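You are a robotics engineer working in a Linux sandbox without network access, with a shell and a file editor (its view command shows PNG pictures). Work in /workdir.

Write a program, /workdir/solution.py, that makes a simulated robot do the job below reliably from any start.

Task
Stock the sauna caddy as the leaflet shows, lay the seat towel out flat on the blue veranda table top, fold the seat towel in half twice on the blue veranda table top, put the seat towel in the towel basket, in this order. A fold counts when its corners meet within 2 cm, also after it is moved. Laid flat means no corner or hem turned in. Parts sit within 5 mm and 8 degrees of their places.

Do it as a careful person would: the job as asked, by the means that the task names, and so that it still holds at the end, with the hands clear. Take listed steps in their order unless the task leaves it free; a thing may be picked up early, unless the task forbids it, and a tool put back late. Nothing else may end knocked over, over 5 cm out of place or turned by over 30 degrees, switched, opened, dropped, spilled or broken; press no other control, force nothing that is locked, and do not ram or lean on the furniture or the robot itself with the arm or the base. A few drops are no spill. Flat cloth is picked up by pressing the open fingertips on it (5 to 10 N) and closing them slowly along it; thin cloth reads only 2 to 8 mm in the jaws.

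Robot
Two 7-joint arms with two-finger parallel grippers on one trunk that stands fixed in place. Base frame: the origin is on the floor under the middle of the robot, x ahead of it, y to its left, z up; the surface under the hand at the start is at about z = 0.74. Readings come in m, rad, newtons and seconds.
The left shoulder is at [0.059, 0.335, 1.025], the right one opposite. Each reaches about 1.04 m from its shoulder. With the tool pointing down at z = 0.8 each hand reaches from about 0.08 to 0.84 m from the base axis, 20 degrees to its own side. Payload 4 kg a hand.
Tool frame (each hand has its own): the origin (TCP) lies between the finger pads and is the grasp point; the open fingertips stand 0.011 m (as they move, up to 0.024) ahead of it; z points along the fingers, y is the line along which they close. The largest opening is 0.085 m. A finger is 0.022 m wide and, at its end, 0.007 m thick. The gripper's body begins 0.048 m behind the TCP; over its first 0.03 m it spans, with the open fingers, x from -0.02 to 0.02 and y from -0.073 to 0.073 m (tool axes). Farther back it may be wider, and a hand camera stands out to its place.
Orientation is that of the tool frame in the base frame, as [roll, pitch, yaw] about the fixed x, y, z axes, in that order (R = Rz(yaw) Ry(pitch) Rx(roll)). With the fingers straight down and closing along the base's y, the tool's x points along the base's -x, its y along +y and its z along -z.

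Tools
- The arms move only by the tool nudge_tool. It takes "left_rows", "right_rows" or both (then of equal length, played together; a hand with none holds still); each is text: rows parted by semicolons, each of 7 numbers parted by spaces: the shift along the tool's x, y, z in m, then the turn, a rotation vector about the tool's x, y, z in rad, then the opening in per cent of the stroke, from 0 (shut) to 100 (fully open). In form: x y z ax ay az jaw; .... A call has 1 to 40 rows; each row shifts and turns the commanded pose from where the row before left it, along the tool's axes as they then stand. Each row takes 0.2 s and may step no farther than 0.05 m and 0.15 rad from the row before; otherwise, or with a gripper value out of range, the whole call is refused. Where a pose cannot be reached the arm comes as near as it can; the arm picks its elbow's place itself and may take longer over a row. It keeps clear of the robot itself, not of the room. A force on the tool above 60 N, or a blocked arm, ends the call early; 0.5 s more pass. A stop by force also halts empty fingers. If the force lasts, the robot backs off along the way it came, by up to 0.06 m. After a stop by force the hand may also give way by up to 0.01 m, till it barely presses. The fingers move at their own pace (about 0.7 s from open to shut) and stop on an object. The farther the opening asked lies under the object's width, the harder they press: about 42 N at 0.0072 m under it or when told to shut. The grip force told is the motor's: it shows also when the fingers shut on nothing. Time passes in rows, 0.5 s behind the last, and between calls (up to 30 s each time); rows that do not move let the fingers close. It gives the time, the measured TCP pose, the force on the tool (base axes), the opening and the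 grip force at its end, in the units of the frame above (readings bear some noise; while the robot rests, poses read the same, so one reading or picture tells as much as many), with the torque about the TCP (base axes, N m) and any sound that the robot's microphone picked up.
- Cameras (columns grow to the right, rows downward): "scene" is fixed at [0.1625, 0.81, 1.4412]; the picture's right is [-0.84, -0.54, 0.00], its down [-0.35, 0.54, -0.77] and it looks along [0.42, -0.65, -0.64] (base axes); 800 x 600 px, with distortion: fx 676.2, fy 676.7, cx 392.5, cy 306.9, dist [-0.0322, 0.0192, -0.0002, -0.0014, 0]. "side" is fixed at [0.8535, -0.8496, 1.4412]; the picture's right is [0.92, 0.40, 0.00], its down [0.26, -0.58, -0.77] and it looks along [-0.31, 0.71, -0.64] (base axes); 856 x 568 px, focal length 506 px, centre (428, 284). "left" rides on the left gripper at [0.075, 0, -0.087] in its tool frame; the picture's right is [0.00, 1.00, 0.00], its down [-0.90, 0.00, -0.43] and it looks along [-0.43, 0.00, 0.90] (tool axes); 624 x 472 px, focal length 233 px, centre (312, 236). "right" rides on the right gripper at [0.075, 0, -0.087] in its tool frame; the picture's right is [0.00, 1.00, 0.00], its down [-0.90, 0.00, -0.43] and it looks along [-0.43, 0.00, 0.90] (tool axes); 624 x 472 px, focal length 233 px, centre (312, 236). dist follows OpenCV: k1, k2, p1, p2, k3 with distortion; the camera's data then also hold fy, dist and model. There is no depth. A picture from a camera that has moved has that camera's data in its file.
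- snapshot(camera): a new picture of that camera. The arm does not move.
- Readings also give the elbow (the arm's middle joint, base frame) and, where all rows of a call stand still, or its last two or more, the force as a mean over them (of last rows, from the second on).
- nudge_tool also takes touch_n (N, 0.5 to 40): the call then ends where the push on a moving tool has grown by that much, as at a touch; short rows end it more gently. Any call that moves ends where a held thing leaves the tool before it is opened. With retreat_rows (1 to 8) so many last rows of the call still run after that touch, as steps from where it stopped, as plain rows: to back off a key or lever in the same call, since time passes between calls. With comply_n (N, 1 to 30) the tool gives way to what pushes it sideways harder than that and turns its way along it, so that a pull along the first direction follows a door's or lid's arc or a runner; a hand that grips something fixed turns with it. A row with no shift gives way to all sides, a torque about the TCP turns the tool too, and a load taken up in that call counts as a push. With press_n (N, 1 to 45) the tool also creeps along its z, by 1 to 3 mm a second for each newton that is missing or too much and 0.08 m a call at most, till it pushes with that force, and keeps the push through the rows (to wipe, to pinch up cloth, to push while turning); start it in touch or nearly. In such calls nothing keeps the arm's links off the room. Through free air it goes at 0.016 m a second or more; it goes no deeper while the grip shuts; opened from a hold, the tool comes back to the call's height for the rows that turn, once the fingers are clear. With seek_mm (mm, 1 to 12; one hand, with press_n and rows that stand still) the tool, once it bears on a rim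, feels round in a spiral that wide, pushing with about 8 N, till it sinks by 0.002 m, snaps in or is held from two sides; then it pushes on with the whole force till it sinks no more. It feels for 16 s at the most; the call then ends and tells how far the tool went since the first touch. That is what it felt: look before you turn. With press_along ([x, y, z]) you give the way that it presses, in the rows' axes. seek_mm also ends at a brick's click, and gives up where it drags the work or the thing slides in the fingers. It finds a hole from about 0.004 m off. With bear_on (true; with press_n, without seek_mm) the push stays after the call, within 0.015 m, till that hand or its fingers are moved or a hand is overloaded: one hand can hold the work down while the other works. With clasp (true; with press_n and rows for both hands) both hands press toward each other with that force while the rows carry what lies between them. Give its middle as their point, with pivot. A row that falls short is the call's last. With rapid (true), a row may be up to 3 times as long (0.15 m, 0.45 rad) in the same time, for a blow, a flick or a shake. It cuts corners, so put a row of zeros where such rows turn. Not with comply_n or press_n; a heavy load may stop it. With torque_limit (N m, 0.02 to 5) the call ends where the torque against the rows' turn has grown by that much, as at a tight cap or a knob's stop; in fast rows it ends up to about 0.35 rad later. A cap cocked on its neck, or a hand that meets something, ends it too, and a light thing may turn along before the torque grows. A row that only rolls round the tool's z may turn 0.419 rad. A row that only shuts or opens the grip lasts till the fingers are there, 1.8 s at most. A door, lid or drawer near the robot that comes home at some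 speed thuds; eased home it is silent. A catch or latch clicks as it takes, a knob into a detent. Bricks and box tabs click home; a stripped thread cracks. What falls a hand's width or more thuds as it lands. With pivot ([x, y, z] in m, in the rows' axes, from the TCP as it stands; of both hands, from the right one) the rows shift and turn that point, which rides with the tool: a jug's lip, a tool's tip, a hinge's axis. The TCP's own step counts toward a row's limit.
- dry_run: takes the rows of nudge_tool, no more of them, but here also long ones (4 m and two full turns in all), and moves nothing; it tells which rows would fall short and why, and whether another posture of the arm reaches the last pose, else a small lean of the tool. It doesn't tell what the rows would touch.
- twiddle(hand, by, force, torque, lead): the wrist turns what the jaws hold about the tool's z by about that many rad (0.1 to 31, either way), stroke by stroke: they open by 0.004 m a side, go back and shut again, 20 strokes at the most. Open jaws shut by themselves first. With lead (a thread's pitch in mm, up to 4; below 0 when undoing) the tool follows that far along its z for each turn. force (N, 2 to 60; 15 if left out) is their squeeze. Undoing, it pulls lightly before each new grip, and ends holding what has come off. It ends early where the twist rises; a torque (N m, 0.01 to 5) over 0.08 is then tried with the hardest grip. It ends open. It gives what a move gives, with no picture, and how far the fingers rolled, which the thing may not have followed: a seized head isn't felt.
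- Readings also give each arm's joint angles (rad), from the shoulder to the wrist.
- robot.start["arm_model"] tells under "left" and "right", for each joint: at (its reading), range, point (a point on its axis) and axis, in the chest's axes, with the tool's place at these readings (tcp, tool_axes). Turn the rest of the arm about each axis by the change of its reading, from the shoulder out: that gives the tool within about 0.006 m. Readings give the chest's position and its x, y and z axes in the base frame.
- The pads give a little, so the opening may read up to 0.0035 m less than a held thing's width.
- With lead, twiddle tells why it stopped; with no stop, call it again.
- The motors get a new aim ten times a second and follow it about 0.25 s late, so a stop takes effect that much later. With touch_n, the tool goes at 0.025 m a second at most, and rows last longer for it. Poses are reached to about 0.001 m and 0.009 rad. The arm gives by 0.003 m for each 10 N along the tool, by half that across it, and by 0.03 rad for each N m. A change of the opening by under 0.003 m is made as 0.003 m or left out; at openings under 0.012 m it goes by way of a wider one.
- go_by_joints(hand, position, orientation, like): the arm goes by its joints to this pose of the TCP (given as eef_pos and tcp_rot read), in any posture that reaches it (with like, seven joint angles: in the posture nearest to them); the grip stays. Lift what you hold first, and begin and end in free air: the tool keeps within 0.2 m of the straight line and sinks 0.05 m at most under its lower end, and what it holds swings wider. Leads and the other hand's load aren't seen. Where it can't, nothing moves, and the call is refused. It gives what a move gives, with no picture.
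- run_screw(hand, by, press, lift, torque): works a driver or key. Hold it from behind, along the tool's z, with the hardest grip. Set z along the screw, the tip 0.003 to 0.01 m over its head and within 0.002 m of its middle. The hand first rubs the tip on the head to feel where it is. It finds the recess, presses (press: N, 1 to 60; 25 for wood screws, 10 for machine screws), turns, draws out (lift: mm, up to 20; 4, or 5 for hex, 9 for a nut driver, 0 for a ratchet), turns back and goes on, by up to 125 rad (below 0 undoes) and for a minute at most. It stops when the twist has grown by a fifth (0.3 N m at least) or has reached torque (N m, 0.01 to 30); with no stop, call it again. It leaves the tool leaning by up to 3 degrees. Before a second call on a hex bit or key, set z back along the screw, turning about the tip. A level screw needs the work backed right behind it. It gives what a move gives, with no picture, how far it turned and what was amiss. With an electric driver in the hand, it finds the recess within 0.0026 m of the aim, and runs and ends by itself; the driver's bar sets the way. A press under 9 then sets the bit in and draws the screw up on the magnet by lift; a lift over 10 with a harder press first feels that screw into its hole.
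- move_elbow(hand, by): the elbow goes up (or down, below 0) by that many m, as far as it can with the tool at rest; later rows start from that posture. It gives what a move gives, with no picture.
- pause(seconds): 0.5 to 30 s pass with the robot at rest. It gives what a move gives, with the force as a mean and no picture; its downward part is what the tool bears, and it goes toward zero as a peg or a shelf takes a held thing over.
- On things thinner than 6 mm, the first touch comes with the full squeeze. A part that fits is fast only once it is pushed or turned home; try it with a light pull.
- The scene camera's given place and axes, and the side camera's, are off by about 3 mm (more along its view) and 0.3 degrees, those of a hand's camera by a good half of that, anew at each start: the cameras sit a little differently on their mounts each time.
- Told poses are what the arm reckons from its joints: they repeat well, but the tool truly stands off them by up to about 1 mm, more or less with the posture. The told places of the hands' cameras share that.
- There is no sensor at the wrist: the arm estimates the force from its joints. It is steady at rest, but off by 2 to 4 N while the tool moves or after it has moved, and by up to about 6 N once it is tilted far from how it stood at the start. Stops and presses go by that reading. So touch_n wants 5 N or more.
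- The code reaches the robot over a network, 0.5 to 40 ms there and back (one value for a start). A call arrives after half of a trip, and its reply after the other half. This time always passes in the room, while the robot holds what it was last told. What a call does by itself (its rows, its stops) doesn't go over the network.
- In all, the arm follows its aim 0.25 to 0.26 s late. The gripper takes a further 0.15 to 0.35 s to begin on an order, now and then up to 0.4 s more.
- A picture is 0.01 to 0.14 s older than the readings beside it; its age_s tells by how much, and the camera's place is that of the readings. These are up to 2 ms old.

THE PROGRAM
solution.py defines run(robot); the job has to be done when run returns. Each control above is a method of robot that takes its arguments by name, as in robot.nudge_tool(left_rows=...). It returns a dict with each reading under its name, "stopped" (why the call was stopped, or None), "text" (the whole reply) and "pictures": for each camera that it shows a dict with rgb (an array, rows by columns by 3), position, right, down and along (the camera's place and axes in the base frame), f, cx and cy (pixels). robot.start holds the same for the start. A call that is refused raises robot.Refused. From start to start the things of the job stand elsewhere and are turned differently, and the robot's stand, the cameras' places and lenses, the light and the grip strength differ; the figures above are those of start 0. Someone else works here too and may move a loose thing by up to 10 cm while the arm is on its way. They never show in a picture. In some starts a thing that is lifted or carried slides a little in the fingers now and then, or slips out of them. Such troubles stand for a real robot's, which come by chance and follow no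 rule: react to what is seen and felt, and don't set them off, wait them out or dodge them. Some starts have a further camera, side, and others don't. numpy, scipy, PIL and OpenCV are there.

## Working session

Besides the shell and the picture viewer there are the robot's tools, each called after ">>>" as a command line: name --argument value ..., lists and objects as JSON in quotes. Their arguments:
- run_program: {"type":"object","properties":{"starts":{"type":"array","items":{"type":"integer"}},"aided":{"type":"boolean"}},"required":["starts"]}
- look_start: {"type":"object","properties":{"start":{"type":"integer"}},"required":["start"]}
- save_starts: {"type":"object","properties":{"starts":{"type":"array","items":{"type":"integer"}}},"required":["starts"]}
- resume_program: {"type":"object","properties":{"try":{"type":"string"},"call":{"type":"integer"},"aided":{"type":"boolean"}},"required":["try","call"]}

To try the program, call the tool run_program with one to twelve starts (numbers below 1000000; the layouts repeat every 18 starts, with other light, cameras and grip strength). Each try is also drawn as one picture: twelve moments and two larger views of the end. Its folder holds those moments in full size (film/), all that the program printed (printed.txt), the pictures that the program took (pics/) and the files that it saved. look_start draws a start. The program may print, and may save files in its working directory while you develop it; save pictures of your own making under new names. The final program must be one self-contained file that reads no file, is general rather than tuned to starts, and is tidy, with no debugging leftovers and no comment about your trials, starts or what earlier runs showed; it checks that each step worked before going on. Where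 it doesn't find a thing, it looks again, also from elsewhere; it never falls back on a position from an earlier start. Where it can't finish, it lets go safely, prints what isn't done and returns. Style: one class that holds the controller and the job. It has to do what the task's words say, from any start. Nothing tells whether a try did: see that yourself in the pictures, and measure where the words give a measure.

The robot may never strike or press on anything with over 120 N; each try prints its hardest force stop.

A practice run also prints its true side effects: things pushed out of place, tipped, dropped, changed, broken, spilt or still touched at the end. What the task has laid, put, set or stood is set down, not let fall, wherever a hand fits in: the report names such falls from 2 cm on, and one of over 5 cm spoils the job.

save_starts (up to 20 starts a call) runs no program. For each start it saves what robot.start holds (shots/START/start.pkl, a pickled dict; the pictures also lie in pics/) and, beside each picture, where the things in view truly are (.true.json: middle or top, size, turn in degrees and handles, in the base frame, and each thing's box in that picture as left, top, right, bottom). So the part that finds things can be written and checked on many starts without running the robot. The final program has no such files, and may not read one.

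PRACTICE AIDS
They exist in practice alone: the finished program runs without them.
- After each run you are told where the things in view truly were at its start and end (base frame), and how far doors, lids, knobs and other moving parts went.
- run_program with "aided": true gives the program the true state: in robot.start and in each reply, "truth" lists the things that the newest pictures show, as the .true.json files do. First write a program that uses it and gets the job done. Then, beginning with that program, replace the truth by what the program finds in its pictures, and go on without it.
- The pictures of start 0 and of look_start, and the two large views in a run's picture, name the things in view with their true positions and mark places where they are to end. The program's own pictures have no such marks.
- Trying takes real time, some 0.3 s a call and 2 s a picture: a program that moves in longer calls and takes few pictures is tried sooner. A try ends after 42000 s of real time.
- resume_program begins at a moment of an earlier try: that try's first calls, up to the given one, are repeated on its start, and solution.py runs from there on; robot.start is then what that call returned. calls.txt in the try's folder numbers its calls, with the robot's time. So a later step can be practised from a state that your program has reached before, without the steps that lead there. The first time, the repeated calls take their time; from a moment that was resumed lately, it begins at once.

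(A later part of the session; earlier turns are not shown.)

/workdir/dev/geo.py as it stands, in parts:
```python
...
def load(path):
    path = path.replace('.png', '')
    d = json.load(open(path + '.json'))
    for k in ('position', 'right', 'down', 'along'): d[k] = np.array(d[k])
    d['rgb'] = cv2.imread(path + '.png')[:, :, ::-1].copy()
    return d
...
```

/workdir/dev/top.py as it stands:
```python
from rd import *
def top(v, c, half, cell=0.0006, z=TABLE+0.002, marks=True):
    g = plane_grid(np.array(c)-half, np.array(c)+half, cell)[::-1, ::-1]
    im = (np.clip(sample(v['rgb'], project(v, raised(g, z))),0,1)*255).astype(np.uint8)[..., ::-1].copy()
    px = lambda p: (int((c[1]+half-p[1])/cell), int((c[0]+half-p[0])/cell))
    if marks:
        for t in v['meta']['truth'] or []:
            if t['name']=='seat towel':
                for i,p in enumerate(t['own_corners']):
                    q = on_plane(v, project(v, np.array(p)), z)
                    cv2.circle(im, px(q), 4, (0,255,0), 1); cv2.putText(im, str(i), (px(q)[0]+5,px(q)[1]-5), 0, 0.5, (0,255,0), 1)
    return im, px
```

```bash
cd /workdir/dev; sed -n 965,1510p core.py
```

```text
    # ---- seeing the towel ----

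    def room(self, points):
        """How far table points lie from the front edge, the basket, the caddy and the leaflet."""
        def from_box(frame, size):
            return np.linalg.norm(np.maximum(np.abs(within(frame, points)) - np.array(size[:2]) / 2, 0), axis=-1)

        stand = np.r_[placed(self.leaflet, (0.2, 0.0)), self.leaflet[2]]
        return np.stack([points[..., 0] - self.front, from_box(self.basket, BASKET), from_box(self.caddy, CADDY_SIZE),
                         from_box(stand, (0.4, LEAFLET[1]))], -1)

    def look_down(self, hand, place, z):
        """A picture of the table round a place, at which the fingers point from a height."""
        away = unit(place - SHOULDER[hand][:2])
        yaw = SIDE[hand] * max(0.0, SIDE[hand] * bearing(away) + 0.25)
        for back in np.arange(0, 0.3, 0.01):
            pose = self.leaning(hand, place - back * away, z - TABLE, yaw, STROKE)
            if (z - TABLE) * np.linalg.norm(tool_axes(pose)[:2, 2]) < back + 0.005:
                break
        self.go(hand, pose, rest=2)
        return self.look(hand)

    def find_site(self):
        """Find the basket and the table's edge, and choose where the towel is to lie. Returns whether that worked."""
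        for turn in range(4):
            shift = 0.05 * min(turn, 1) * heading(2.4 * turn)
            views = [self.look_down("right", shift + place, 1.12) for place in ((0.36, -0.2), (0.55, -0.3))]
            front, (basket, contrast) = table_front(views[0]), find_basket(views)
            self.note("front", front, "basket", basket, round(contrast, 2))
            if front is not None and contrast > 0.4:
                self.front, self.basket = front, basket
                sites = plane_grid((0.35, -0.25), (0.65, 0.25), 0.005).reshape(-1, 2)
                spare = self.room(sites[:, None] + spaced(SQUARE * TOWEL[::-1], 0.02)).min(1) - (0.055, 0.08, 0.09, 0.06)
                crowding = np.sum(np.minimum(spare, 0) ** 2, axis=1) + 0.02 * np.sum((sites - (0.48, 0.0)) ** 2, axis=1)
                self.site = sites[np.argmin(crowding)]
                self.note("site", self.site, spare[np.argmin(crowding)])
                self.park("right")
                return True
        return False

    def map_towel(self, view):
        grid = plane_grid((self.front, self.basket[1] - 0.1), (self.front + TABLE_DEPTH - 0.05, self.caddy[1] + 0.1), CELL)
        return map_cloth(view, grid, np.all(self.room(grid) > (0.005, 0.008, 0.008, 0.008), axis=-1))

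    def see_towel(self, place, z=1.13):
        """Look at the towel, from higher up or farther aside until all of it shows."""
        cloth = None
        for turn in range(4):
            cloth = self.map_towel(self.look_down("left", place + (0.01, 0.0), min(z + 0.04 * turn, 1.2)))
            if cloth is None:
                place = self.site + 0.12 * heading(2.4 * turn)
            elif cloth.cut:
                place = (cloth.outline.min(0) + cloth.outline.max(0)) / 2
            else:
                break
        return cloth

    # ---- handling the towel ----

    def leaning(self, hand, place, lift, yaw, gap, tilt=(0.0, 0.0), other=None):
        """The most upright reachable pose with the fingertips over a place, clear of the other arm if its pose is given.

        Near the table both fingertips stay equally high, but for a tilt that is asked."""
        azimuth = bearing(np.subtract(place, SHOULDER[hand][:2]))
        yaw = azimuth + SIDE[hand] * np.clip(SIDE[hand] * (yaw - azimuth), 0.13, 5.4)
        away = heading(azimuth - yaw) * np.sign(np.linalg.norm(place - SHOULDER[hand][:2]) - 0.35)
        ways = [unit(away * (1, 0)), away] if lift < 0.03 and gap > 0.037 else [away]
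        for way, lean in ((way, lean) for way in ways for lean in np.arange(0, 0.6 if way[1] == 0 else 1.2, 0.02)):
            ahead, aside = np.sin(lean) * way + tilt @ spin(yaw)
            pose = Pose(0, 0, 0, yaw, np.arcsin(np.clip(ahead / np.sqrt(1 - aside ** 2), -1, 1)), np.arcsin(aside), gap)
            axes = tool_axes(pose)
            tips = raised(place, TABLE + lift + np.abs(axes[2, :2]) @ (0.011, gap / 2 + 0.005))
            pose = Pose(*(tips - tip_reach(gap) * axes[:, 2]), *pose[3:])
            clear = other is None or cdist([wrist(pose)], forearm(OTHER[hand], other)).min() > 0.115
            if clear and self.spare_reach(hand, pose) > 0.012:
                break
        return pose

    def nearest_yaw(self, hand, place, way):
        """The yaw nearest to the hand's own in which its fingers close along a way."""
        yaws = [self.wrist_yaw(hand, place, bearing(way) + turn) for turn in (np.pi / 2, -np.pi / 2)]
        return sorted(yaws, key=lambda choice: abs(choice[0] - self.goal[hand].yaw) + 10 * (choice[1] < 0))[0][0]

    def fits(self, hand, pose):
        """Whether a hand reaches a pose and has room there."""
        posts = self.obstacles(None)
        posts = posts[np.linalg.norm(posts[:, :2] - pose[:2], axis=1) < 0.2]
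        return self.spare_reach(hand, pose) > 0.01 and self.clearance(pose, box_points(hand_boxes(pose.gap), 0.02), posts) > 0.004

    def apart(self, *poses):
        """The least distance between the hands in two poses."""
        one, other = (pose[:3] + box_points(hand_boxes(pose.gap), 0.025) @ tool_axes(pose).T for pose in poses)
        return cdist(one, other).min()

    def park(self, *hands):
        """Take empty hands up and out of the way."""
        paths = {}
        for hand in hands:
            now = self.goal[hand]
            paths[hand] = [now if now.z > 0.88 else self.leaning(hand, now[:2], 0.13, now.yaw, now.gap),
                           self.park_pose(hand)._replace(gap=STROKE)]
        if not self.move(paths):
            for hand in hands:
                self.home(hand)

    def hands_at(self, hold, gap):
        places = {hand: hold[:2] + SIDE[hand] * hold.span / 2 * heading(hold.angle) for hand in SIDE}
        poses = {}
        for hand in sorted(SIDE, key=lambda hand: -places[hand][0]):
            tilt = hold.tilt * forward(hold) - SIDE[hand] * 3 * max(0.0, 0.17 - hold.span) * heading(hold.angle)
            poses[hand] = self.leaning(hand, places[hand], hold.lift, hold.angle + self.twist[hand], gap, tilt, poses.get(OTHER[hand]))
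        return {hand: poses[hand] for hand in SIDE}

    def carry(self, *holds, gap=0.0, pace=0.04, **options):
        """Lead both hands together through some holds. Returns whether they arrived."""
        steps = []
        for hold in holds:
            change = np.subtract(hold, self.hold)
            count = int(np.ceil(max((np.linalg.norm(change[:3]) + abs(change[4]) / 2) / pace, abs(change[3]) / 0.1, 1)))
            steps += [self.hands_at(Hold(*(self.hold + change * (k + 1) / count)), gap) for k in range(count)]
            self.hold = hold
        return self.move({hand: [step[hand] for step in steps] for hand in SIDE}, **options)

    def measure_hold(self):
        """Take the hold from where the shut fingertips are."""
        self.hold = hold_between(*(place + tip_reach(0) * axes[:, 2] - TABLE * UP for place, axes in map(self.tool, SIDE)))

    def grips(self, *hands):
        return all(self.goal[hand].gap == 0 and self.width(hand) > 0.0007 for hand in hands)

    def pinch(self, poses, drift=(0.0, 0.0), most=STROKE):
        """Close the fingertips slowly along the cloth and ease it off the table. Returns whether all hands have cloth.

        With a drift, the hands move that way as they close, so that the fingers on that side stand still."""
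        closing = {}
        for hand, pose in poses.items():
            self.go(hand, pose._replace(z=pose.z - 0.006), touch_n=6)
            self.note("touch", hand, np.round(pose, 3), round(self.tool(hand)[0][2] - pose.z, 4))
            gaps = np.linspace(pose.gap, 0.0, 1 + round(pose.gap / 0.0056))
            late = np.r_[gaps[0], gaps[:-1]]  # the fingers follow a row behind the arm
            sag = np.abs(tool_axes(pose)[2, 1:]) @ [late / 2, [tip_reach(gap) for gap in late]]
            levels = self.tool(hand)[0][2] - 0.0035 + 0.8 * (sag - sag[0])
            places = pose[:2] + np.outer(pose.gap - late, drift) / 2 + np.outer(np.arange(len(gaps)) % 2, 0.001 * heading(pose.yaw))
            closing[hand] = [Pose(*place, z, *pose[3:6], gap) for place, z, gap in zip(places, levels, gaps)]
        self.move(closing, rest=3)
        self.note("shut", [(self.width(hand), self.state[hand + "_ft_force"]) for hand in poses])
        if max(map(self.width, poses)) > most:
            self.peek(*poses)
            return False
        self.move({hand: [path[-1]._replace(z=path[-1].z + rise) for rise in np.geomspace(0.0015, 0.02, 9)]
                   for hand, path in closing.items()}, rest=1)
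        self.note("eased", [self.width(hand) for hand in poses])
        self.peek(*poses)
        return self.grips(*poses)

    def drop(self, *hands):
        """Open the fingers where they are and leave."""
        self.move({hand: [self.goal[hand]._replace(z=self.goal[hand].z + 0.001, gap=0.03)] for hand in hands}, rest=3)
        self.park(*hands)

    def pinch_tip(self, hand, tip, inward):
        """Pinch the cloth just inside a tip of its outline, and deeper in if that fails."""
        for depth in (0.02, 0.035, 0.06):
            place = tip + depth * inward
            pose = self.leaning(hand, place, 0.0, self.nearest_yaw(hand, place, inward), 0.04)
            if self.fits(hand, pose) and pose.x > self.front + 0.015 and self.apart(pose, self.goal[OTHER[hand]]) > 0.03:
                above = self.leaning(hand, place, 0.14, pose.yaw, pose.gap)
                if self.go(hand, above, pose._replace(z=pose.z + 0.04)) and self.pinch({hand: pose}):
                    return True
                self.set_gap(hand, 0.04, rest=2)
                self.go(hand, above)
        return False

    def choose_twist(self, holds, gap):
        """Turn each hand's camera inward or outward, so that both have room in some holds. Returns whether they do."""
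        options = {hand: [] for hand in SIDE}
        for halves in range(-1, 4):
            self.twist = {hand: SIDE[hand] * np.pi * halves for hand in SIDE}
            for hand in SIDE:
                poses = [self.hands_at(hold, gap)[hand] for hold in holds]
                strain = max(abs(pose.yaw - hold.angle - self.twist[hand]) for pose, hold in zip(poses, holds))
                if strain < 0.5 and all(self.fits(hand, pose) for pose in poses):
                    options[hand].append((self.twist[hand], 0.05 * strain + 0.0005 * halves, poses))
        best = -np.inf
        for (left, left_cost, left_poses), (right, right_cost, right_poses) in product(*options.values()):
            apart = min(0.05, *map(self.apart, left_poses, right_poses))
            if apart > 0.02 and apart - left_cost - right_cost > best:
                best, self.twist = apart - left_cost - right_cost, {"left": left, "right": right}
        return best > -np.inf

    def plan_lay(self, grip, gap, end, way, length, sweep):
        """The holds that lift cloth till a length hangs free, draw it down along a way to an end and sweep on from there.

        Returns None where the hands have no room."""
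        high = Hold(*(end[:2] - (length + 0.035) * way), length + 0.05, end.angle, grip.span)
        holds = [grip, Hold(*(2 * np.array(grip[:2]) + high[:2]) / 3, high.lift, grip.angle, grip.span), high,
                 high._replace(lift=length + 0.012), shifted(high, 0.05 * way)._replace(lift=length - 0.012),
                 shifted(end, -0.02 * way, 0.022), end] + [shifted(end, ahead * way)._replace(lift=lift) for ahead, lift in sweep]
        if grip.x - grip.span / 2 * abs(np.cos(grip.angle)) > self.front + 0.012 and self.choose_twist(holds, gap):
            return holds
        self.note("no room", np.round(grip, 3), np.round(end, 3))
        return None

    def pinch_pair(self, hold, gap):
        """Pinch the cloth at both places of a hold, closing across the line between them.

        A tilt pins the cloth under the forward or rear fingers. Returns whether both jaws have cloth."""
        poses = self.hands_at(hold, gap)
        drift = np.sign(hold.tilt) * forward(hold)
        self.park(*SIDE)
        self.hold = Hold(0.45, 0.0, 0.25, np.pi / 2, 0.5)
        ready = self.move({hand: [pose] for hand, pose in self.hands_at(self.hold, gap).items()})
        ready = ready and self.carry(hold._replace(lift=0.14), gap=gap)
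        ready = ready and self.move({hand: [pose._replace(z=pose.z + 0.025)] for hand, pose in poses.items()}, rest=1)
        self.hold = shifted(hold, gap / 2 * drift, 0.02)
        return ready and self.pinch(poses, drift)

    def hang(self, *holds):
        """Lift the pinched cloth through some holds and let it come to rest. Returns whether both hands still have it."""
        hung = self.carry(self.hold._replace(lift=0.05), *holds, rest=5) and self.grips(*SIDE)
        self.note("hung", hung, [self.width(hand) for hand in SIDE])
        self.true_corners("hung")
        return hung

    def lay(self, holds, gap):
        """Carry out a planned lay, if the jaws catch the cloth."""
        if not self.pinch_pair(holds[0], gap):
            self.drop(*SIDE)
        elif self.hang(*holds[1:4]) and self.carry(*holds[4:7]):
            self.release(*holds[7:])
        else:
            self.abandon()

    def release(self, hold, *sweep):
        """Open the fingers on the way to a hold, sweep on through more holds, and leave."""
        self.peek(*SIDE)
        self.carry(hold, gap=0.03, rest=3)
        if sweep:
            self.carry(*sweep, gap=0.03, pace=0.012)
        self.carry(self.hold._replace(lift=0.15, tilt=0.0), gap=0.03)
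        self.park(*SIDE)

    def abandon(self):
        """Set down in the clear whatever the hands still hold."""
        holding = [hand for hand in SIDE if self.grips(hand)]
        if holding and all(self.goal[hand].gap == 0 for hand in SIDE):
            self.measure_hold()
            aside = sum(SIDE[hand] for hand in holding) * self.hold.span / 2
            self.carry(self.hold._replace(lift=max(self.hold.lift, 0.25)),
                       Hold(self.site[0], self.site[1] - aside / 2, 0.4, np.pi / 2, self.hold.span))
        if len(holding) == 2:
            self.carry(Hold(self.site[0] + 0.08, self.site[1], 0.02, np.pi / 2, min(self.hold.span, 0.3)))
        elif holding:
            hand = holding[0]
            self.park(OTHER[hand])
            self.go(hand, *(self.leaning(hand, self.site + (ahead, SIDE[hand] * aside), lift, 0.0, 0.0)
                            for ahead, aside, lift in ((0.0, -0.05, 0.4), (0.05, 0.12, 0.02))))
        self.drop(*SIDE)

    def draw_out(self, hand):
        """Hang the towel from one hand, draw it along the table, and pinch its tail with the other hand."""
        way = np.array([0.0, SIDE[hand]])
        here, line = np.array(self.goal[hand][:2]), self.site + (0.02, 0.0)
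< truncated lines 264-291 >
...replace(span=self.hold.span - 0.012))
        return self.grips(*SIDE)

    def open_heap(self, cloth, turn):
        """Take the towel by a tip and by the corner that then hangs lowest, and lay it down stretched between them."""
        middle = cloth.outline.mean(0)
        tips = sorted((find_tip(cloth, heading(angle)) for angle in np.arange(0, 2 * np.pi, np.pi / 8)),
                      key=lambda found: -np.linalg.norm(found[0] - middle))
        corners = sorted(find_corners(cloth), key=lambda found: bluntness(cloth, found[0], (0.018, 0.035, 0.05)))
        tips = [(tip, inward) for tip, inward in corners[turn % 3 // 2:] + tips[2 * (turn % 4):]
                if np.all(self.room(tip + 0.02 * inward) > (0.02, 0.06, 0.07, 0.05))]
        tip, inward = tips[0] if tips else (middle, unit(self.site - middle))
        hand = "left" if tip[1] > middle[1] else "right"
        self.park(*SIDE)
        if not self.pinch_tip(hand, tip, inward):
            return self.park(hand)
        for passes in range(3):
            if not (self.draw_out(hand) and self.stretch()):
                return self.abandon()
            if self.hold.span > 0.36 or passes == 2:
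                break
            self.carry(self.hold._replace(lift=0.06, span=min(self.hold.span, 0.28)))
            self.drop(hand)
            hand = OTHER[hand]
        line = self.site + (0.11, 0.0) + np.arange(-0.3, 0.3, 0.005)[:, None] * (0, 1)
        free = line[np.all(self.room(line) > (0.0, 0.075, 0.085, 0.045), axis=1) | (np.abs(line - self.site)[:, 1] < 0.15)]
        end = Hold(*free.mean(0), 0.008, np.pi / 2, min(self.hold.span, np.ptp(free[:, 1])))
        if not self.carry(shifted(end, (-0.3, 0.0), 0.31)._replace(span=self.hold.span), shifted(end, (-0.12, 0.0), 0.12), end, pace=0.03):
            return self.abandon()
        self.release(end)

    def lay_by_hem(self, hem, gently):
        """Take a hem with both hands and lay the towel out behind it. Returns whether there was room to try.

        Gently means away from the corners, since these keep the creases that a pinch gives them."""
        line = hem.line
        inward = leftward(line[-1] - line[0])
        margin, depth, gap = (self.MARGIN, self.DEPTH, self.DEPTH + 0.012) if gently else (0.014, 0.032, 0.04)
        ends = [spaced(way, margin)[1] + (depth - gap / 2) * inward for way in (line, line[::-1])]
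        right, left = sorted(ends, key=lambda end: end[1] + 0.4 * end[0] * (line[0, 1] + line[-1, 1]) / 2)
        grip = hold_between(*raised([left, right], 0.0))
        grip = grip._replace(tilt=0.05 * gently * np.sign(inward @ forward(grip)))
        if hem.drop == TOWEL[1]:
            flip = not (self.flipped and self.ALTERNATE) if gently else inward[0] > 0 or hem.merit > 0.8
            angle, way = np.pi / 2, heading(0.0 if flip == (inward[0] > 0) else np.pi)
        else:
            angle = 0.0 if left[0] > right[0] else np.pi
            way = heading(angle + np.pi / 2)
        ahead = np.sign(way @ heading(angle - np.pi / 2))
        flip = ahead * (inward @ forward(grip)) > 0
        lift, sweep = (0.004, ((0.018, 0.004),)) if not gently else (0.01, self.SWEEP1 if flip else self.SWEEP0)
        for short in depth + np.array([0.0, 0.02, 0.04]):
            end = Hold(*(self.site + (hem.drop / 2 - short) * way), lift, angle, grip.span, LEAN * ahead * gently)
            holds = self.plan_lay(grip, gap, end, way, hem.drop - depth + 0.01, sweep)
            if holds is not None:
                self.note("LAY", "gently" if gently else "corners", "flip" if flip else "keep", way.round(), hem.drop)
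                self.last_held, self.flipped = np.array(end[:2]), flip
                self.lay(holds, gap)
                return True
        return False

    def stroke(self, hand, tip, way, floor):
        """The poses of a pinned stroke toward a tip, by opening, push and slope; None where the hand has no room."""
        for swerve, turn in product((0.0, 0.35, -0.35, 0.7, -0.7), (0.0, np.pi)):
            along = way @ spin(swerve)
            yaw, slack = self.wrist_yaw(hand, tip, self.nearest_yaw(hand, tip, along) + turn)

            def pose(gap, lift, rise):
                return self.leaning(hand, tip + (gap / 2 - PIN) * along, floor + lift + min(rise, 0.0), yaw, gap,
                                    rise / (gap + 0.007) * along)

            if slack > 0.08 and (floor or all(self.fits(hand, pose(gap, 0.0, 0.004)) for gap in (0.014, STROKE))):
                return pose
        return None

    def iron(self, tips, floor=0.0, stamp=False):
        """Flatten tips of the cloth: one finger pins it, and as the jaws open the other one skims outward over the tip.

        `tips` has a point and the way outward for each hand. With stamp, the outer finger ends by pressing the tip."""
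        strokes = {hand: self.stroke(hand, *tip, floor) for hand, tip in tips.items()}
        strokes = {hand: pose for hand, pose in strokes.items() if pose}
        self.note("iron", list(strokes))
        gaps = np.linspace(0.014, PIN - 0.005 if stamp else STROKE, 12)
        if not strokes or not self.move({hand: [pose(gaps[0], lift, SKIM) for lift in (0.1, 0.03)]
                                         for hand, pose in strokes.items()}, rest=1):
            return
        paths = {}
        for hand, pose in strokes.items():
            self.go(hand, pose(gaps[0], -0.004, SKIM), touch_n=6)
            level = self.tool(hand)[0][2] - pose(gaps[0], 0.0, SKIM).z - 0.002
            self.note("level", hand, round(level + 0.002, 4))
            paths[hand] = [pose(late, level, SKIM)._replace(gap=gap) for late, gap in zip(np.r_[gaps[0], gaps], np.r_[gaps, gaps[-1]])]
            paths[hand] += [pose(gaps[-1], level, rise) for rise in (SKIM, 0.0, -0.003, -0.006, -0.006, -0.006, SKIM) * stamp]
        self.move(paths, rest=2)
        self.peek(*strokes)
        for lift in (0.03, 0.1):
            self.move({hand: [pose(gaps[-1], lift, SKIM)] for hand, pose in strokes.items()})

    def smooth(self, corners):
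        """Iron the flat towel's corners, two at a time."""
        self.park(*SIDE)
        for edge in edges(corners, heading(0.0)):
            self.iron({hand: (tip, unit(tip - corners.mean(0))) for hand, tip in zip(("right", "left"), edge)}, stamp=self.STAMP)
            self.peek(*SIDE)
        self.park(*SIDE)

    def lies_as(self, cloth, size, stray, misfit):
        """The corners, long side first, if the cloth lies as a rectangle of a size within some limits; otherwise None."""
        if cloth is None or cloth.cut:
            return None
        corners, strayed = fit_sheet(cloth)
        sides = np.linalg.norm(np.roll(corners, -1, 0) - corners, axis=1)
        first = int(sides[0] + sides[2] < sides[1] + sides[3])
        errors = np.roll(sides, -first) - np.tile(size, 2)
        self.note("sheet", np.round(errors * 1000), "stray", round(strayed * 1000, 1), "area", round(cloth.area / np.prod(size), 3))
        return np.roll(corners, -first, 0) if strayed < stray and np.abs(errors).max() < misfit else None

    def spread(self, cloth, turn):
        """Open the towel further: by a hem where one shows, otherwise by its tips."""
        hems = find_hems(cloth) if self.stalled < 3 else []
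        hems.sort(key=lambda hem: 0.15 * (np.linalg.norm(hem.line[[0, -1]].mean(0) - self.last_held) < 0.09) - hem.merit)
        self.note("hems", [(np.round(hem.line[[0, -1]], 3).tolist(), round(hem.merit, 2)) for hem in hems[:3]])
        if any(self.lay_by_hem(hem, cloth.area > 0.75 * np.prod(TOWEL)) for hem in hems[:8]):
            self.stalled = self.stalled + 1 if cloth.area < 0.75 * np.prod(TOWEL) else 0
        else:
            self.stalled = 0
            self.open_heap(cloth, turn)

    def fold(self, grips, least, sweep):
        """Pinch an edge and lay it over. `grips` has a point of the edge and its goal for each hand.

        Returns whether the jaws caught the least thickness and kept it to the end."""
        ways = {hand: unit(goal - edge) for hand, (edge, goal) in grips.items()}
        yaws = {hand: self.nearest_yaw(hand, (edge + goal) / 2, ways[hand]) for hand, (edge, goal) in grips.items()}
        depth, gap, down = self.DEPTH, self.DEPTH + 0.012, sweep[0][1]
        flap = np.mean([np.linalg.norm(goal - edge) for edge, goal in grips.values()]) / 2 - depth

        def at(hand, share, along, lift, tilt, gap=0.0):
            edge, goal = grips[hand]
            return self.leaning(hand, edge + share * (goal - edge) + along * ways[hand], lift, yaws[hand], gap, tilt * ways[hand])

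        def lead(*points, **options):
            return self.move({hand: [at(hand, *point) for point in points] for hand in grips}, **options)

        self.park(*SIDE)
        ready = lead(*((0, depth - gap / 2, lift, 0.05, gap) for lift in (0.12, 0.025)), rest=1)
        if not (ready and self.pinch({hand: at(hand, 0, depth - gap / 2, 0.0, 0.05, gap) for hand in grips}, unit(sum(ways.values())), 0.009)
                and min(map(self.width, grips)) > least):
            self.drop(*grips)
            return False
        self.true_corners("pinched")
        held = lead(*((0.5, -flap * np.cos(swing), 0.85 * flap * np.sin(swing), LEAN * max(0.0, swing - 1.2) / 1.1)
                      for swing in np.arange(0.5, 2.4, 0.3)), pace=0.03, rest=1) and self.grips(*grips)
        held = lead((1, -depth - 0.012, 0.035, LEAN), (1, -depth, down, LEAN), pace=0.015, rest=1) and held
        self.true_corners("down")
        self.peek(*grips)
        lead((1, sweep[0][0] - depth, down, LEAN, 0.028), rest=3)
        self.peek(*grips)
        lead(*((1, ahead - depth, lift, LEAN, 0.028) for ahead, lift in sweep[1:]), pace=0.012)
        lead((1, sweep[-1][0] - depth, 0.1, 0.0, 0.028))
        self.true_corners("left")
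        return held

    def fold_first(self, corners):
        """Bring the flat towel's far edge over to the near one with both hands."""
        moving, goal = edges(corners, heading(np.pi))
        way = unit(goal.mean(0) - moving.mean(0))
        if self.fold({hand: (inset(moving, end * 0.06), inset(goal, end * 0.06) + self.SKEW * leftward(way) + self.OVER1 * way)
                      for hand, end in SIDE.items()}, 0.0007, self.SWEEP1):
            self.iron({hand: (inset(goal, end * 0.03), way) for hand, end in SIDE.items()})
        self.park(*SIDE)

    def fold_second(self, corners):
        """Bring the halved towel's left end over to the right one."""
        moving, goal = edges(corners, heading(-np.pi / 2))
        way = unit(goal.mean(0) - moving.mean(0))
        if self.fold({"left": (inset(moving, self.INSET2), inset(goal, self.INSET2) + self.ASIDE * leftward(way) + self.OVER2 * way)}, 0.0027, self.SWEEP2):
            self.iron({"left": (goal[0], unit(way - self.DIAG * leftward(way)))}, stamp=True)
        self.park(*SIDE)

    def stow(self, corners):
        """Pinch the folded towel's four corners together and tow it by them over the rim, steering it square with the basket."""
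        tip = corners[np.argmin(corners.sum(1))]
        way, depth, gap = unit(tip - corners.mean(0)), 0.06, 0.074
        grip = tip - depth * way
        yaw = self.wrist_yaw("right", grip, bearing(way) - np.pi / 2)[0]
        pose = self.leaning("right", grip + gap / 2 * way, 0.0, yaw, gap, -0.06 * way)
        self.park("left")
        ready = self.go("right", *(pose._replace(z=pose.z + lift) for lift in (0.1, 0.025)), rest=1)
        if not (ready and self.pinch({"right": pose}, -way, 0.009) and self.width("right") > 0.004):
            self.drop("right")
            return False
        self.true_corners("pinched")
        along = heading(self.basket[2] - bearing(TOWEL))
        end = self.basket[:2] + (np.hypot(*TOWEL) / 4 - depth - 0.003) * along
        points, turns = plan_tow(grip, way, end, along, self.front + 0.03)
        done = np.r_[0, np.cumsum(np.linalg.norm(np.diff(points, axis=0), axis=1))]
        lifts = np.minimum(np.interp(done, (0, 0.03, 0.1), (0.03, 0.06, 0.09)),
                           np.interp(done[-1] - done, (0, 0.015, 0.07, 0.15), (0.025, 0.035, 0.065, 0.09)))
        self.note("tow", round(np.degrees(bearing(along))), round(np.degrees(bearing(way) + turns[-1])), np.round(points[::6], 3).tolist())
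        path = [self.leaning("right", point, lift, yaw + turn, 0.0) for point, turn, lift in zip(points, turns, lifts)]
        held = self.go("right", *path[:9], pace=0.02)
        self.true_corners("third")
        held = self.go("right", *path[9:17], pace=0.02)
        self.true_corners("two")
        held = self.go("right", *path[17:], pace=0.02) and self.grips("right")
        self.true_corners("down")
        along = way @ spin(-turns[-1])
        for ahead, lift, tilt, gap in ((0.0, 0.02, LEAN, 0.0), (0.008, 0.02, LEAN, 0.036), (0.008, 0.085, 0.0, 0.036)):
            self.go("right", self.leaning("right", end + ahead * along, lift, path[-1].yaw, gap, tilt * along), rest=2)
        self.true_corners("left")
        if held:
            self.iron({"right": (end + 0.056 * along, along)}, floor=0.005, stamp=True)
        self.park("right")
        return held

    def tend_towel(self, stage=HEAPED):
        """Spread, fold and stow the towel, going by how it lies after each step. Returns whether it ends in the basket."""
        place = self.site
        for turn in range(self.ROUNDS):
            cloth = self.see_towel(place, 1.13 if stage < QUARTERED else 1.0)
            self.tell("round")
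            if cloth is None:
                continue
            place = self.site
            quarter = self.lies_as(cloth, np.array(TOWEL) / 2, 0.025, 0.03) if stage >= QUARTERED else None
            half = self.lies_as(cloth, (TOWEL[0], TOWEL[1] / 2), 0.015, 0.018) if stage >= HALVED and quarter is None else None
            whole = self.lies_as(cloth, TOWEL, *((0.008, 0.012) if stage >= SMOOTHED else (0.035, 0.025))) if quarter is None and half is None else None
            if quarter is not None:
                self.inspect("quarter", quarter)
                self.note("STEP stow")
                if self.stow(quarter):
                    return True
            elif half is not None:
                self.inspect("half", half)
                self.note("STEP second")
                self.fold_second(half)
                stage, place = QUARTERED, half.mean(0) - (0.0, 0.1)
            elif whole is not None and stage >= SMOOTHED:
                self.inspect("flat", whole)
                self.note("STEP first")
                self.fold_first(whole)
                stage, place = HALVED, whole.mean(0) - (0.08, 0.0)
            elif whole is not None:
                self.note("STEP smooth")
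                self.smooth(whole)
                stage = SMOOTHED
            else:
                self.note("STEP spread")
                self.spread(cloth, turn)
                stage = HEAPED
        return False


def run(robot):
    pass
```

```bash
cd /workdir/dev; cat hp.py rounds.py story.py; sed -n 1226,1258p core.py; cat devjob.py; nproc; which gcc cc g++ clang tcc; python story.py '084*'
```

```text
from top import *
import re
ims=[]
for d in sys.argv[1:]:
    r=Run(d); log=open(r.d+'/log.txt').read(); i=int(re.findall(r'v(\d+) .* T round',log)[0])
    v=r.view(i); t=[t for t in v['meta']['truth'] if t['name']=='seat towel'][0]; half=0.16
    im,px=top(v,np.array(t['centre'][:2]),half,2*half/500); ims.append(im)
mont(ims,'/workdir/v/a.png',3,500,500)
"""top views of the logged towel states: rounds.py cols size run[:first-last] ..."""
from top import *
import re
cols,size=int(sys.argv[1]),int(sys.argv[2]); ims=[]
for a in sys.argv[3:]:
    d,_,span=a.partition(':'); r=Run(d); log=open(r.d+'/log.txt').read(); row=[]
    lo,hi=map(int,span.split('-')) if span else (0,999)
    for i in re.findall(r'v(\d+) .* T round',log)[1:]:
        if lo<=int(i)<=hi and int(i)<len(r.meta):
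            v=r.view(int(i)); t=[t for t in v['meta']['truth'] if t['name']=='seat towel']
            if not t: continue
            half=0.27
            im,px=top(v,np.array(t[0]['centre'][:2]),half,2*half/size)
            cv2.putText(im,f"{d.split('start')[1]} v{i} {t[0]['lies_open']}",(3,15),0,0.5,(0,255,255),1); row.append(im)
    ims+=row
mont(ims,'/workdir/v/a.png',cols,size,size)
"""one line per step of a whole try"""
import sys, re, glob, numpy as np
for pat in sys.argv[1:]:
  for d in sorted(glob.glob('/workdir/runs/'+pat), key=lambda d:(d[:17],int(d.split('start')[1]))):
    out=[]; 
    for l in open(d+'/log.txt'):
        if m:=re.search(r'v(\d+) .* T round open (\S+) top \S+ (.*)',l):
            c=np.array(eval(m[3])); s=np.linalg.norm(np.roll(c,-1,0)[:,:2]-c[:,:2],axis=1)
            out.append(f'v{m[1]}:{m[2]}'+(f"({round(1000*max((0.432,0.332,0.432,0.332)-s))})" if float(m[2])>0.9 else ''))
        elif m:=re.search(r'STEP (\w+)',l): out.append(m[1].upper() if m[1]!='spread' else '')
        elif m:=re.search(r'\] hems \[\]',l): out.append('heap')
        elif m:=re.search(r'LAY (\w)\w+ (\w)\w+ \[\s*(\S+)\s+(\S+)\] (\S+)',l): out.append(m[1]+m[2].upper()+('s' if m[5]=='0.43' else '+' if m[3][0]!='-' else '-'))
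        elif 'T kite' in l: out.append('k')
        elif m:=re.search(r'span (\d\.\d\d)',l): out.append(m[1])
        elif 'no room' in l: out.append('#') if out[-1]!='#' else 0
        elif 'held thing left' in l: out.append('SLIP')
        elif 'STOP' in l: out.append('STOP')
        elif 'out of reach' in l: out.append('R')
        elif 'hung False' in l: out.append('lost')
        elif m:=re.search(r'== (\w+) (\d+|\[.*?\])',l): out.append(f'<{m[2]}>')
        elif 'Traceback' in l: out.append('CRASH')
        elif 'SETBACK' in l: out.append('setback')
        elif m:=re.search(r'VAR (.*)',l): out.append(re.sub(r"[{}' ]|[A-Z0-9]+':",'',m[1]))
        if m:=re.search(r' r(\d+)\]',l): t=m[1]
    print(d.split('/')[-1],f'r{t}',' '.join(o for o in out if o))
        way = np.array([0.0, SIDE[hand]])
        here, line = np.array(self.goal[hand][:2]), self.site + (0.02, 0.0)
        self.go(OTHER[hand], self.park_pose(OTHER[hand])._replace(y=line[1] - 0.45 * SIDE[hand], yaw=-0.6 * SIDE[hand]))
        self.go(hand, self.leaning(hand, (2 * here + line) / 3, 0.2, self.goal[hand].yaw, 0.0),
                self.leaning(hand, line - 0.18 * way, 0.55, 0.0, 0.0), rest=4)
        if not self.grips(hand):
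            return False
        self.go(hand, *(self.leaning(hand, line + along * way, lift, 0.0, 0.0) for along, lift in ((0.0, 0.4), (0.19, 0.19), (0.23, 0.16))),
                pace=0.035)
        cloth = self.map_towel(self.look_down(OTHER[hand], line - 0.16 * way + (0.03, 0.0), 1.02)) if self.grips(hand) else None
        self.tell("kite")
        if cloth is None:
            return False
        tail = find_tip(cloth, -way)
        corners = [corner for corner in find_corners(cloth) if (corner[0] - tail[0]) @ way < 0.05]
        self.note("corners", np.round(corners, 3).tolist())
        return self.pinch_tip(OTHER[hand], *min(corners or [tail], key=lambda corner: corner[0] @ way))

    def stretch(self):
        """Lift the towel by both hands and part them until it is taut. Returns whether both still have it."""
        self.measure_hold()
        self.twist = {hand: np.pi * np.round(self.goal[hand].yaw / np.pi) - np.pi / 2 for hand in SIDE}
        place = np.array(self.goal["left"][:2]), np.array(self.goal["right"][:2])
        self.move({hand: [self.leaning(hand, at, 0.17, self.twist[hand] + self.hold.angle, 0.0)] for hand, at in zip(SIDE, place)})
        self.hold = self.hold._replace(lift=0.17)
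        if self.grips(*SIDE) and self.carry(Hold(*self.site, 0.3, np.pi / 2, min(self.hold.span, 0.3))):
            self.carry(self.hold._replace(span=0.51), touch_n=5)
            self.measure_hold()
            self.note("span", self.hold.span)
            self.carry(self.hold._replace(span=self.hold.span - 0.012))
        return self.grips(*SIDE)

    def open_heap(self, cloth, turn):
import sys, pickle, time, json, traceback
sys.path.insert(0, '/workdir/dev')
from core import *
import core
np.set_printoptions(suppress=True, linewidth=200, precision=4)
NAMES = {'first can': 'berry cordial can', 'second can': 'berry cordial can', 'green bottle': 'green scent bottle', 'brown bottle': 'brown scent bottle',
         'grey bottle': 'grey scent bottle', 'balm pot': 'foot balm pot', 'soap': 'round yellow soap', 'brush': 'round bath brush'}

def watchdog(limit):
    """Ends a practice try that takes too long."""
    import threading, os, signal, faulthandler
    def late(*a): raise TimeoutError('watchdog')
    try:
        signal.signal(signal.SIGALRM, late); signal.alarm(int(limit))
    except ValueError:
        pass
    t = threading.Timer(limit + 120, lambda: os._exit(3)); t.daemon = True; t.start()

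class Spy:
    """Logs every call of the robot."""
    def __init__(s, robot):
        s._r = robot; s.start = robot.start; s.Refused = robot.Refused; s.n = 0; s.truth = robot.start.get('truth'); s.t = robot.start.get('t', 0)
        s.f = open('log.txt', 'w', buffering=1); s.t0 = time.time()
    def __getattr__(s, name):
        fn = getattr(s._r, name)
        def call(**kw):
            r = fn(**kw); s.n += 1
            if r.get('truth') and (name == 'snapshot' or not s.truth): s.truth = r['truth']
            s.t = r.get('t', s.t)
            if r.get('stopped') and 'as much as was asked' not in r['stopped']: print(f'  [{s.n}] STOP', r['stopped'][:200], file=s.f)
            for l in r['text'].split('\n'):
                if name != 'dry_run' and any(k in l for k in ('out of reach', 'sound', 'heard', 'thud', 'click')): print(f'  [{s.n}] !!', l[:200], file=s.f)
            return r
        return call

class Dev(SaunaJob):
    LIMIT = 3300
    def __init__(s, robot):
        s.views = []; watchdog(s.LIMIT)
        super().__init__(Spy(robot))
    def note(s, *a):
        print(f'[{s.robot.n} v{len(s.views) - 1} t{s.robot.t:.0f} r{time.time() - s.robot.t0:.0f}]', *a, file=s.robot.f)
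    def look(s, hand):
        v = super().look(hand)
        s.views.append(dict(hand=hand, tool=v['tool'], gap=s.width(hand), truth=s.robot.truth, mount=s.mount[hand].copy(), n=s.robot.n, goal=dict(s.goal),
                            tools={h: s.tool(h) for h in SIDE}, by=sys._getframe(1).f_code.co_name))
        v['index'] = len(s.views) - 1; s.save()
        return v
    def save(s):
        pickle.dump(s.views, open('views.pkl', 'wb'))
    def things(s, name):
        return [t for t in s.robot.truth if t['name'] == name] if s.robot.truth else []
2
084_start18 r3083 False,0.07 v42:0.27 heap R k 0.41 v48:0.36 cKs v53:0.79 # k 0.40 v59:0.54 cF+ v62:0.56 cF+ v65:0.57 cF+ v68:0.58 heap k 0.39 v75:0.53 cKs v80:0.86 gF- v85:0.79 gF- v90:0.96(56) SMOOTH v99:0.98(27) # gKs v104:0.96(67) SMOOTH v113:0.98(24) FIRST
084_start19 r2264 False,0.055 v42:0.27 heap R k 0.33 k 0.47 v50:0.62 cKs v55:0.85 gF- v60:0.99(5) SMOOTH v69:1.0(5) FIRST v78:0.51 <[ 9. 17.]> SECOND v80:0.5 <[10. 19.]> SECOND v82:0.51 <[10. 17.]> SECOND v84:0.51 <[10. 16.]> SECOND v86:0.51 <[10. 15.]> SECOND v88:0.51 <[10. 14.]> SECOND v90:0.51 <[10. 12.]> SECOND v92:0.51 <[10. 12.]> SECOND v94:0.51 <[10. 11.]> SECOND
084_start21 r3648 True,0.055 v42:0.27 heap k 0.35 k 0.39 v51:0.5 heap SLIP v53:0.26 heap k 0.28 k 0.35 k 0.41 v65:0.75 gKs v70:0.91(32) SMOOTH v79:0.91(32) gF+ v84:0.89 gK- v89:1.0(16) SMOOTH v98:1.0(7) FIRST v107:0.55 cF- SLIP v110:0.55 cF- v115:0.57 cF- v120:0.99(33) SMOOTH v129:0.99(8) FIRST
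084_start23 r2070 False,0.055 setback R v48:0.27 heap k 0.40 v54:0.41 cKs v59:0.95(23) SMOOTH v68:0.98(6) FIRST v77:0.51 <[10. 22.]> SECOND v79:0.5 <[10. 42.]> SECOND v81:0.5 <[10. 41.]> SECOND v86:0.24 <62> STOW <56>
084_start25 r2469 True,0.07 v42:0.27 heap k 0.38 v48:0.47 cKs v53:0.93(116) SMOOTH v62:0.95(89) gKs v67:0.98(31) SMOOTH v76:0.99(32) gF+ v81:0.98(35) SMOOTH v90:0.98(17) gK- v95:0.98(17) SMOOTH v104:0.98(12) gKs v109:1.0(12) SMOOTH v118:1.0(12) gF+ v123:0.89 gK- v128:0.96(38) SMOOTH
084_start26 r3262 False,0.07 v42:0.27 heap k SLIP 0.35 k 0.39 v51:0.51 heap k 0.46 v57:0.57 cF+ v62:0.87 gF+ v67:0.97(43) SMOOTH v76:0.98(31) gKs v81:0.97(21) SMOOTH v90:0.99(19) # gF+ v95:0.88 gF+ v100:0.89 gF+ v105:0.9 gKs v110:0.87 gF- v115:0.9 gF- v120:0.98(16) SMOOTH
084_start27 r3154 False,0.07 setback SLIP setback v54:0.27 heap k 0.35 k 0.46 v62:0.5 cKs v67:0.91(75) gF+ v72:0.88 gF+ v77:0.9 SMOOTH v86:0.91(52) gF+ v91:0.89 gF+ v96:0.8 gF+ v101:0.78 gF+ v106:0.86 gF+ v111:0.88 # gF+ v116:0.87 gF+ v121:0.79 # gF- v126:0.87 # gF-
084_start30 r2367 True,0.055 v42:0.27 heap k 0.48 v48:0.5 cKs v53:0.92(39) gF- v58:0.9 gK+ v63:0.99(18) SMOOTH v72:0.99(11) FIRST v81:0.51 <[ 6. 22.]> SECOND v86:0.26 <21> STOW v89:0.26 <25> STOW v92:0.25 <55> STOW v95:0.26 <41> STOW <281>
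084_start31 r3210 True,0.07 v42:0.27 heap k 0.33 k 0.33 k 0.36 v52:0.36 cF+ v57:0.73 gK- v62:0.96(22) SMOOTH v71:0.97(19) gKs v76:0.99(26) SMOOTH v85:0.99(17) gF+ v90:0.95(69) # gK- v95:0.89 gF- v100:1.0(8) SMOOTH v109:0.99(7) FIRST v118:0.5 <[ 8. 24.]> SECOND v120:0.5 <[ 6. 24.]> SECOND R R R v125:0.27 <19> STOW <13>
084_start32 r568 True,0.07 setback setback setback setback setback setback setback setback setback setback
084_start33 r2455 False,0.055 v42:0.27 heap R k 0.41 v48:0.4 cKs v53:0.95(53) gFs v58:0.97(22) SMOOTH v67:0.98(45) gF- v72:0.96(26) SMOOTH v81:0.96(17) gKs v86:1.0(16) SMOOTH v95:1.0(16) gF+ v100:0.98(22) SMOOTH v109:0.98(15) FIRST v118:0.51 <[ 9. 12.]> SECOND v120:0.5 <[ 7. 12.]> SECOND v122:0.5 <[ 6. 13.]> SECOND
084_start35 r2185 True,0.055 v42:0.27 heap k 0.40 v50:0.52 cKs v55:0.87 gKs v60:0.96(21) SMOOTH v69:0.98(8) FIRST v78:0.51 <[5. 6.]> SECOND v83:0.25 <15> STOW <23>which: no gcc in (/usr/local/sbin:/usr/local/bin:/usr/sbin:/usr/bin:/sbin:/bin)
which: no cc in (/usr/local/sbin:/usr/local/bin:/usr/sbin:/usr/bin:/sbin:/bin)
which: no g++ in (/usr/local/sbin:/usr/local/bin:/usr/sbin:/usr/bin:/sbin:/bin)
which: no clang in (/usr/local/sbin:/usr/local/bin:/usr/sbin:/usr/bin:/sbin:/bin)
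which: no tcc in (/usr/local/sbin:/usr/local/bin:/usr/sbin:/usr/bin:/sbin:/bin)
```

```bash
cd /workdir/dev; cat ex.py fake.py; cat ../shots/0/pics/*scene*.true.json 2>/dev/null | python -c "
import sys,json
d=json.load(sys.stdin)
for t in (d if isinstance(d,list) else d.get('things',d)):
    if 'towel' in str(t.get('name','')): print(t)
" ; ls ../shots/0 ../runs/084_start31 | head -30
```

```text
from res import *
def counter():
    import fcntl
    with open('/workdir/dev/count.txt', 'r+') as f:
        fcntl.flock(f, fcntl.LOCK_EX); k = int(f.read()); f.seek(0); f.truncate(); f.write(str(k + 1)); f.flush()
    return k
def squeeze(j, poses, final, depth=0.0035, drift=(0.0, 0.0), touch=True):
    """press and close to a final gap"""
    closing = {}
    for hand, pose in poses.items():
        if touch: j.go(hand, pose._replace(z=pose.z - 0.008), touch_n=6)
        level = j.tool(hand)[0][2] - depth if touch else pose.z
        gaps = np.linspace(pose.gap, final, 2 + int((pose.gap - final) / 0.0055))
        sag = np.array([tip_reach(g) for g in gaps]); levels = level + 0.85 * np.r_[0, sag[:-1] - sag[0]]
        shut = np.r_[0, pose.gap - gaps[:-1]]
        closing[hand] = [pose._replace(x=pose.x + 0.001 * (k % 2) + drift[0] * d, y=pose.y + drift[1] * d, z=z, gap=gap) for k, (z, gap, d) in enumerate(zip(levels, gaps, shut))]
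    j.move(closing, rest=3)
    j.note('squeeze', round(final, 3), [(j.width(h), j.state[h + '_ft_force'][2]) for h in poses])
    return {h: p[-1] for h, p in closing.items()}
def ease(j, last, top=0.02):
    j.move({h: [p._replace(z=p.z + rise) for rise in np.geomspace(0.0015, top, 9)] for h, p in last.items()}, rest=1)
    j.note('eased', [j.width(h) for h in last])
def pressed(j, poses, final, force=7, drift=0.0):
    """touch, then close under a steady push"""
    for hand, pose in poses.items(): j.go(hand, pose._replace(z=pose.z - 0.008), touch_n=6)
    gap = next(iter(poses.values())).gap
    gaps = np.r_[np.linspace(gap, final, 2 + int((gap - final) / 0.007)), final, final]
    j.state = j.robot.nudge_tool(**{h + '_rows': '; '.join(f'{0.001 * (-1) ** k} 0 0 0 0 0 {100 * g / STROKE:.1f}' for k, g in enumerate(gaps)) for h in poses}, press_n=force)
    j.note('pressed', final, [(j.width(h), j.state[h + '_ft_force'][2]) for h in poses])
    for h in poses: j.resync(h); j.goal[h] = j.goal[h]._replace(gap=final)
    return {h: j.goal[h] for h in poses}
def leaned(j, hold, gap, lean):
    """hands at a hold, leaning toward -y about the fingertips"""
    out = {}
    for h, p in j.hands_at(hold, gap).items():
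        q = p._replace(roll=lean * np.sign(np.cos(p.yaw))); shift = tip_reach(gap) * (tool_axes(p)[:, 2] - tool_axes(q)[:, 2])
        out[h] = Pose(*(q[:3] + shift + (gap / 2 + 0.007) * abs(np.sin(lean)) * UP), *q[3:])
    return out
def along(j, steps, **k):
    P = [leaned(j, *s) for s in steps]; j.hold = steps[-1][0]
    return j.move({h: [p[h] for p in P] for h in SIDE}, **k)
def tilted_at(j, hold, gap, tilt):
    """hands at a hold with the fingers pointing a little along the horizontal vector tilt (its length is the angle)"""
    out = {}
    for h, p in j.hands_at(hold, gap).items():
        a = np.linalg.norm(tilt); axes = Rotation.from_rotvec(np.cross(-UP, raised(tilt, 0.0))).as_matrix() @ tool_axes(p)
        yaw, pitch, roll = Rotation.from_matrix(axes * [-1, 1, -1]).as_euler('ZYX')
        low = lambda A: np.abs(A[2, :2]) @ (0.011, gap / 2 + 0.007)
        shift = tip_reach(gap) * (tool_axes(p)[:, 2] - axes[:, 2]) + (low(axes) - low(tool_axes(p))) * UP
        out[h] = Pose(*(p[:3] + shift), p.yaw + wrap(yaw - p.yaw), -pitch, roll, gap)
    return out
def path(j, steps, **k):
    P = [tilted_at(j, *s) for s in steps]; j.hold = steps[-1][0]
    return j.move({h: [p[h] for p in P] for h in SIDE}, **k)
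def spread(c):
    return int(1000 * cdist(c, c).max())
def quarter(j, tag):
    corners = j.lies_as(j.see_towel(j.site, 1.0), np.array(TOWEL) / 2, 0.06, 0.07); j.note('==', tag, spread(j.true_corners(tag))); return corners
def edge_pinch(j, a, b, inward, d, tilt, inset=0.014, beyond=0.012, depth=0.0035):
    """a: right end, b: left end"""
    way = unit(b - a); gap = d + beyond; mid = (d - beyond) / 2 * inward
    grip = hold_between(*raised([b - inset * way + mid, a + inset * way + mid], 0.0))
    j.note('twist', j.choose_twist([grip], gap), j.twist)
    def pinch(poses, press=True):
        tilted = tilted_at(j, grip, gap, tilt * inward)
        j.move({h: [p._replace(z=p.z + 0.02)] for h, p in tilted.items()}); j.peek('right')
        last = squeeze(j, tilted, d / 2, depth, drift=inward / 2); j.peek('right')
        last = squeeze(j, last, 0.0, drift=inward / 2, touch=False); j.true_corners('p2')
        ease(j, last); j.peek(*SIDE)
        return True
    j.pinch = pinch
    j.pinch_pair(grip, gap)
    j.hold = shifted(j.hold, gap / 2 * inward)
def tip_pose(j, hand, place, lift, yaw, gap, tilt):
    """fingertips' middle over place, lowest point at lift, fingers pointing along the horizontal vector tilt"""
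    up = tool_axes(Pose(0, 0, 0, yaw)); axes = Rotation.from_rotvec(np.cross(-UP, raised(np.array(tilt, float), 0.0))).as_matrix() @ up
    y, pitch, roll = Rotation.from_matrix(axes * [-1, 1, -1]).as_euler('ZYX')
    tips = raised(place, TABLE + lift + np.abs(axes[2, :2]) @ (0.011, gap / 2 + 0.007))
    return Pose(*(tips - tip_reach(gap) * axes[:, 2]), yaw + wrap(y - yaw), -pitch, roll, gap)
def sides(j):
    c = j.lies_as(j.see_towel(j.site, 1.05), (TOWEL[1], TOWEL[0] / 2), 0.03, 0.04); j.true_corners('half')
    return [sorted(side, key=lambda p: p[0]) for side in np.split(c[np.argsort(c[:, 1])], 2)]
def line(ends, depth, lift, inset=0.016):
    way = unit(ends[1] - ends[0]); off = depth * leftward(way)
    return hold_between(*raised([ends[0] + inset * way + off, ends[1] - inset * way + off], lift))
"""A stand-in robot that follows the rows exactly and shows a recorded picture: finds plain bugs before a real try."""
from rd import *
import types
class Fake:
    class Refused(Exception): pass
    def __init__(s):
        s.start = pickle.load(open('/workdir/shots/0/start.pkl', 'rb')); s.st = {k: v for k, v in s.start.items() if k not in ('pictures',)}
        s.st.update(stopped=None, text='')
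    def nudge_tool(s, **kw):
        n = set()
        for h in SIDE:
            if h + '_rows' in kw:
                p = np.array(s.st[h + '_eef_pos'], float); R = Rotation.from_euler('xyz', s.st[h + '_tcp_rot'])
                rows = np.array([r.split() for r in kw[h + '_rows'].split(';')], float); n.add(len(rows)); assert len(rows) <= 40
                for r in rows:
                    assert np.linalg.norm(r[:3]) <= 0.05 and np.linalg.norm(r[3:6]) <= 0.15, r
                    p = p + R.apply(r[:3]); R = R * Rotation.from_rotvec(r[3:6])
                s.st.update({h + '_eef_pos': list(p), h + '_tcp_rot': list(R.as_euler('xyz')), h + '_gripper_width': max(0.005, r[6] * 0.00085)})
        assert len(n) == 1
        return dict(s.st)
    def go_by_joints(s, hand, position, orientation, like):
        s.st.update({hand + '_eef_pos': position, hand + '_tcp_rot': orientation}); return dict(s.st)
    def pause(s, **kw): return dict(s.st)
    def snapshot(s, camera):
        return dict(s.st, pictures={camera: s.start['pictures'][camera]})
{'name': 'seat towel', 'centre': [0.546, -0.115, 0.759], 'corners': [[0.429, -0.126, 0.75], [0.507, -0.282, 0.752], [0.636, -0.107, 0.763], [0.572, 0.015, 0.752]], 'top_z': 0.802, 'own_corners': [[0.556, -0.01, 0.741], [0.611, -0.158, 0.741], [0.492, -0.231, 0.742], [0.447, -0.064, 0.756]], 'lies_open': 0.27, 'box': [425, 210, 567, 287]}
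{'name': 'towel basket', 'top': [0.595, -0.42, 0.745], 'size': [0.215, 0.265], 'yaw': -90.0}
{'name': 'towel basket', 'centre': [0.595, -0.42, 0.76], 'size': [0.225, 0.275, 0.04], 'yaw': -90.0, 'tilt': 0, 'foot_top_z': [0.74, 0.78], 'box': [456, 127, 620, 219]}
../runs/084_start31:
calls.txt
film
film.png
log.txt
pics
printed.txt
solution.py
views.pkl

../shots/0:
pics
start.pkl
```

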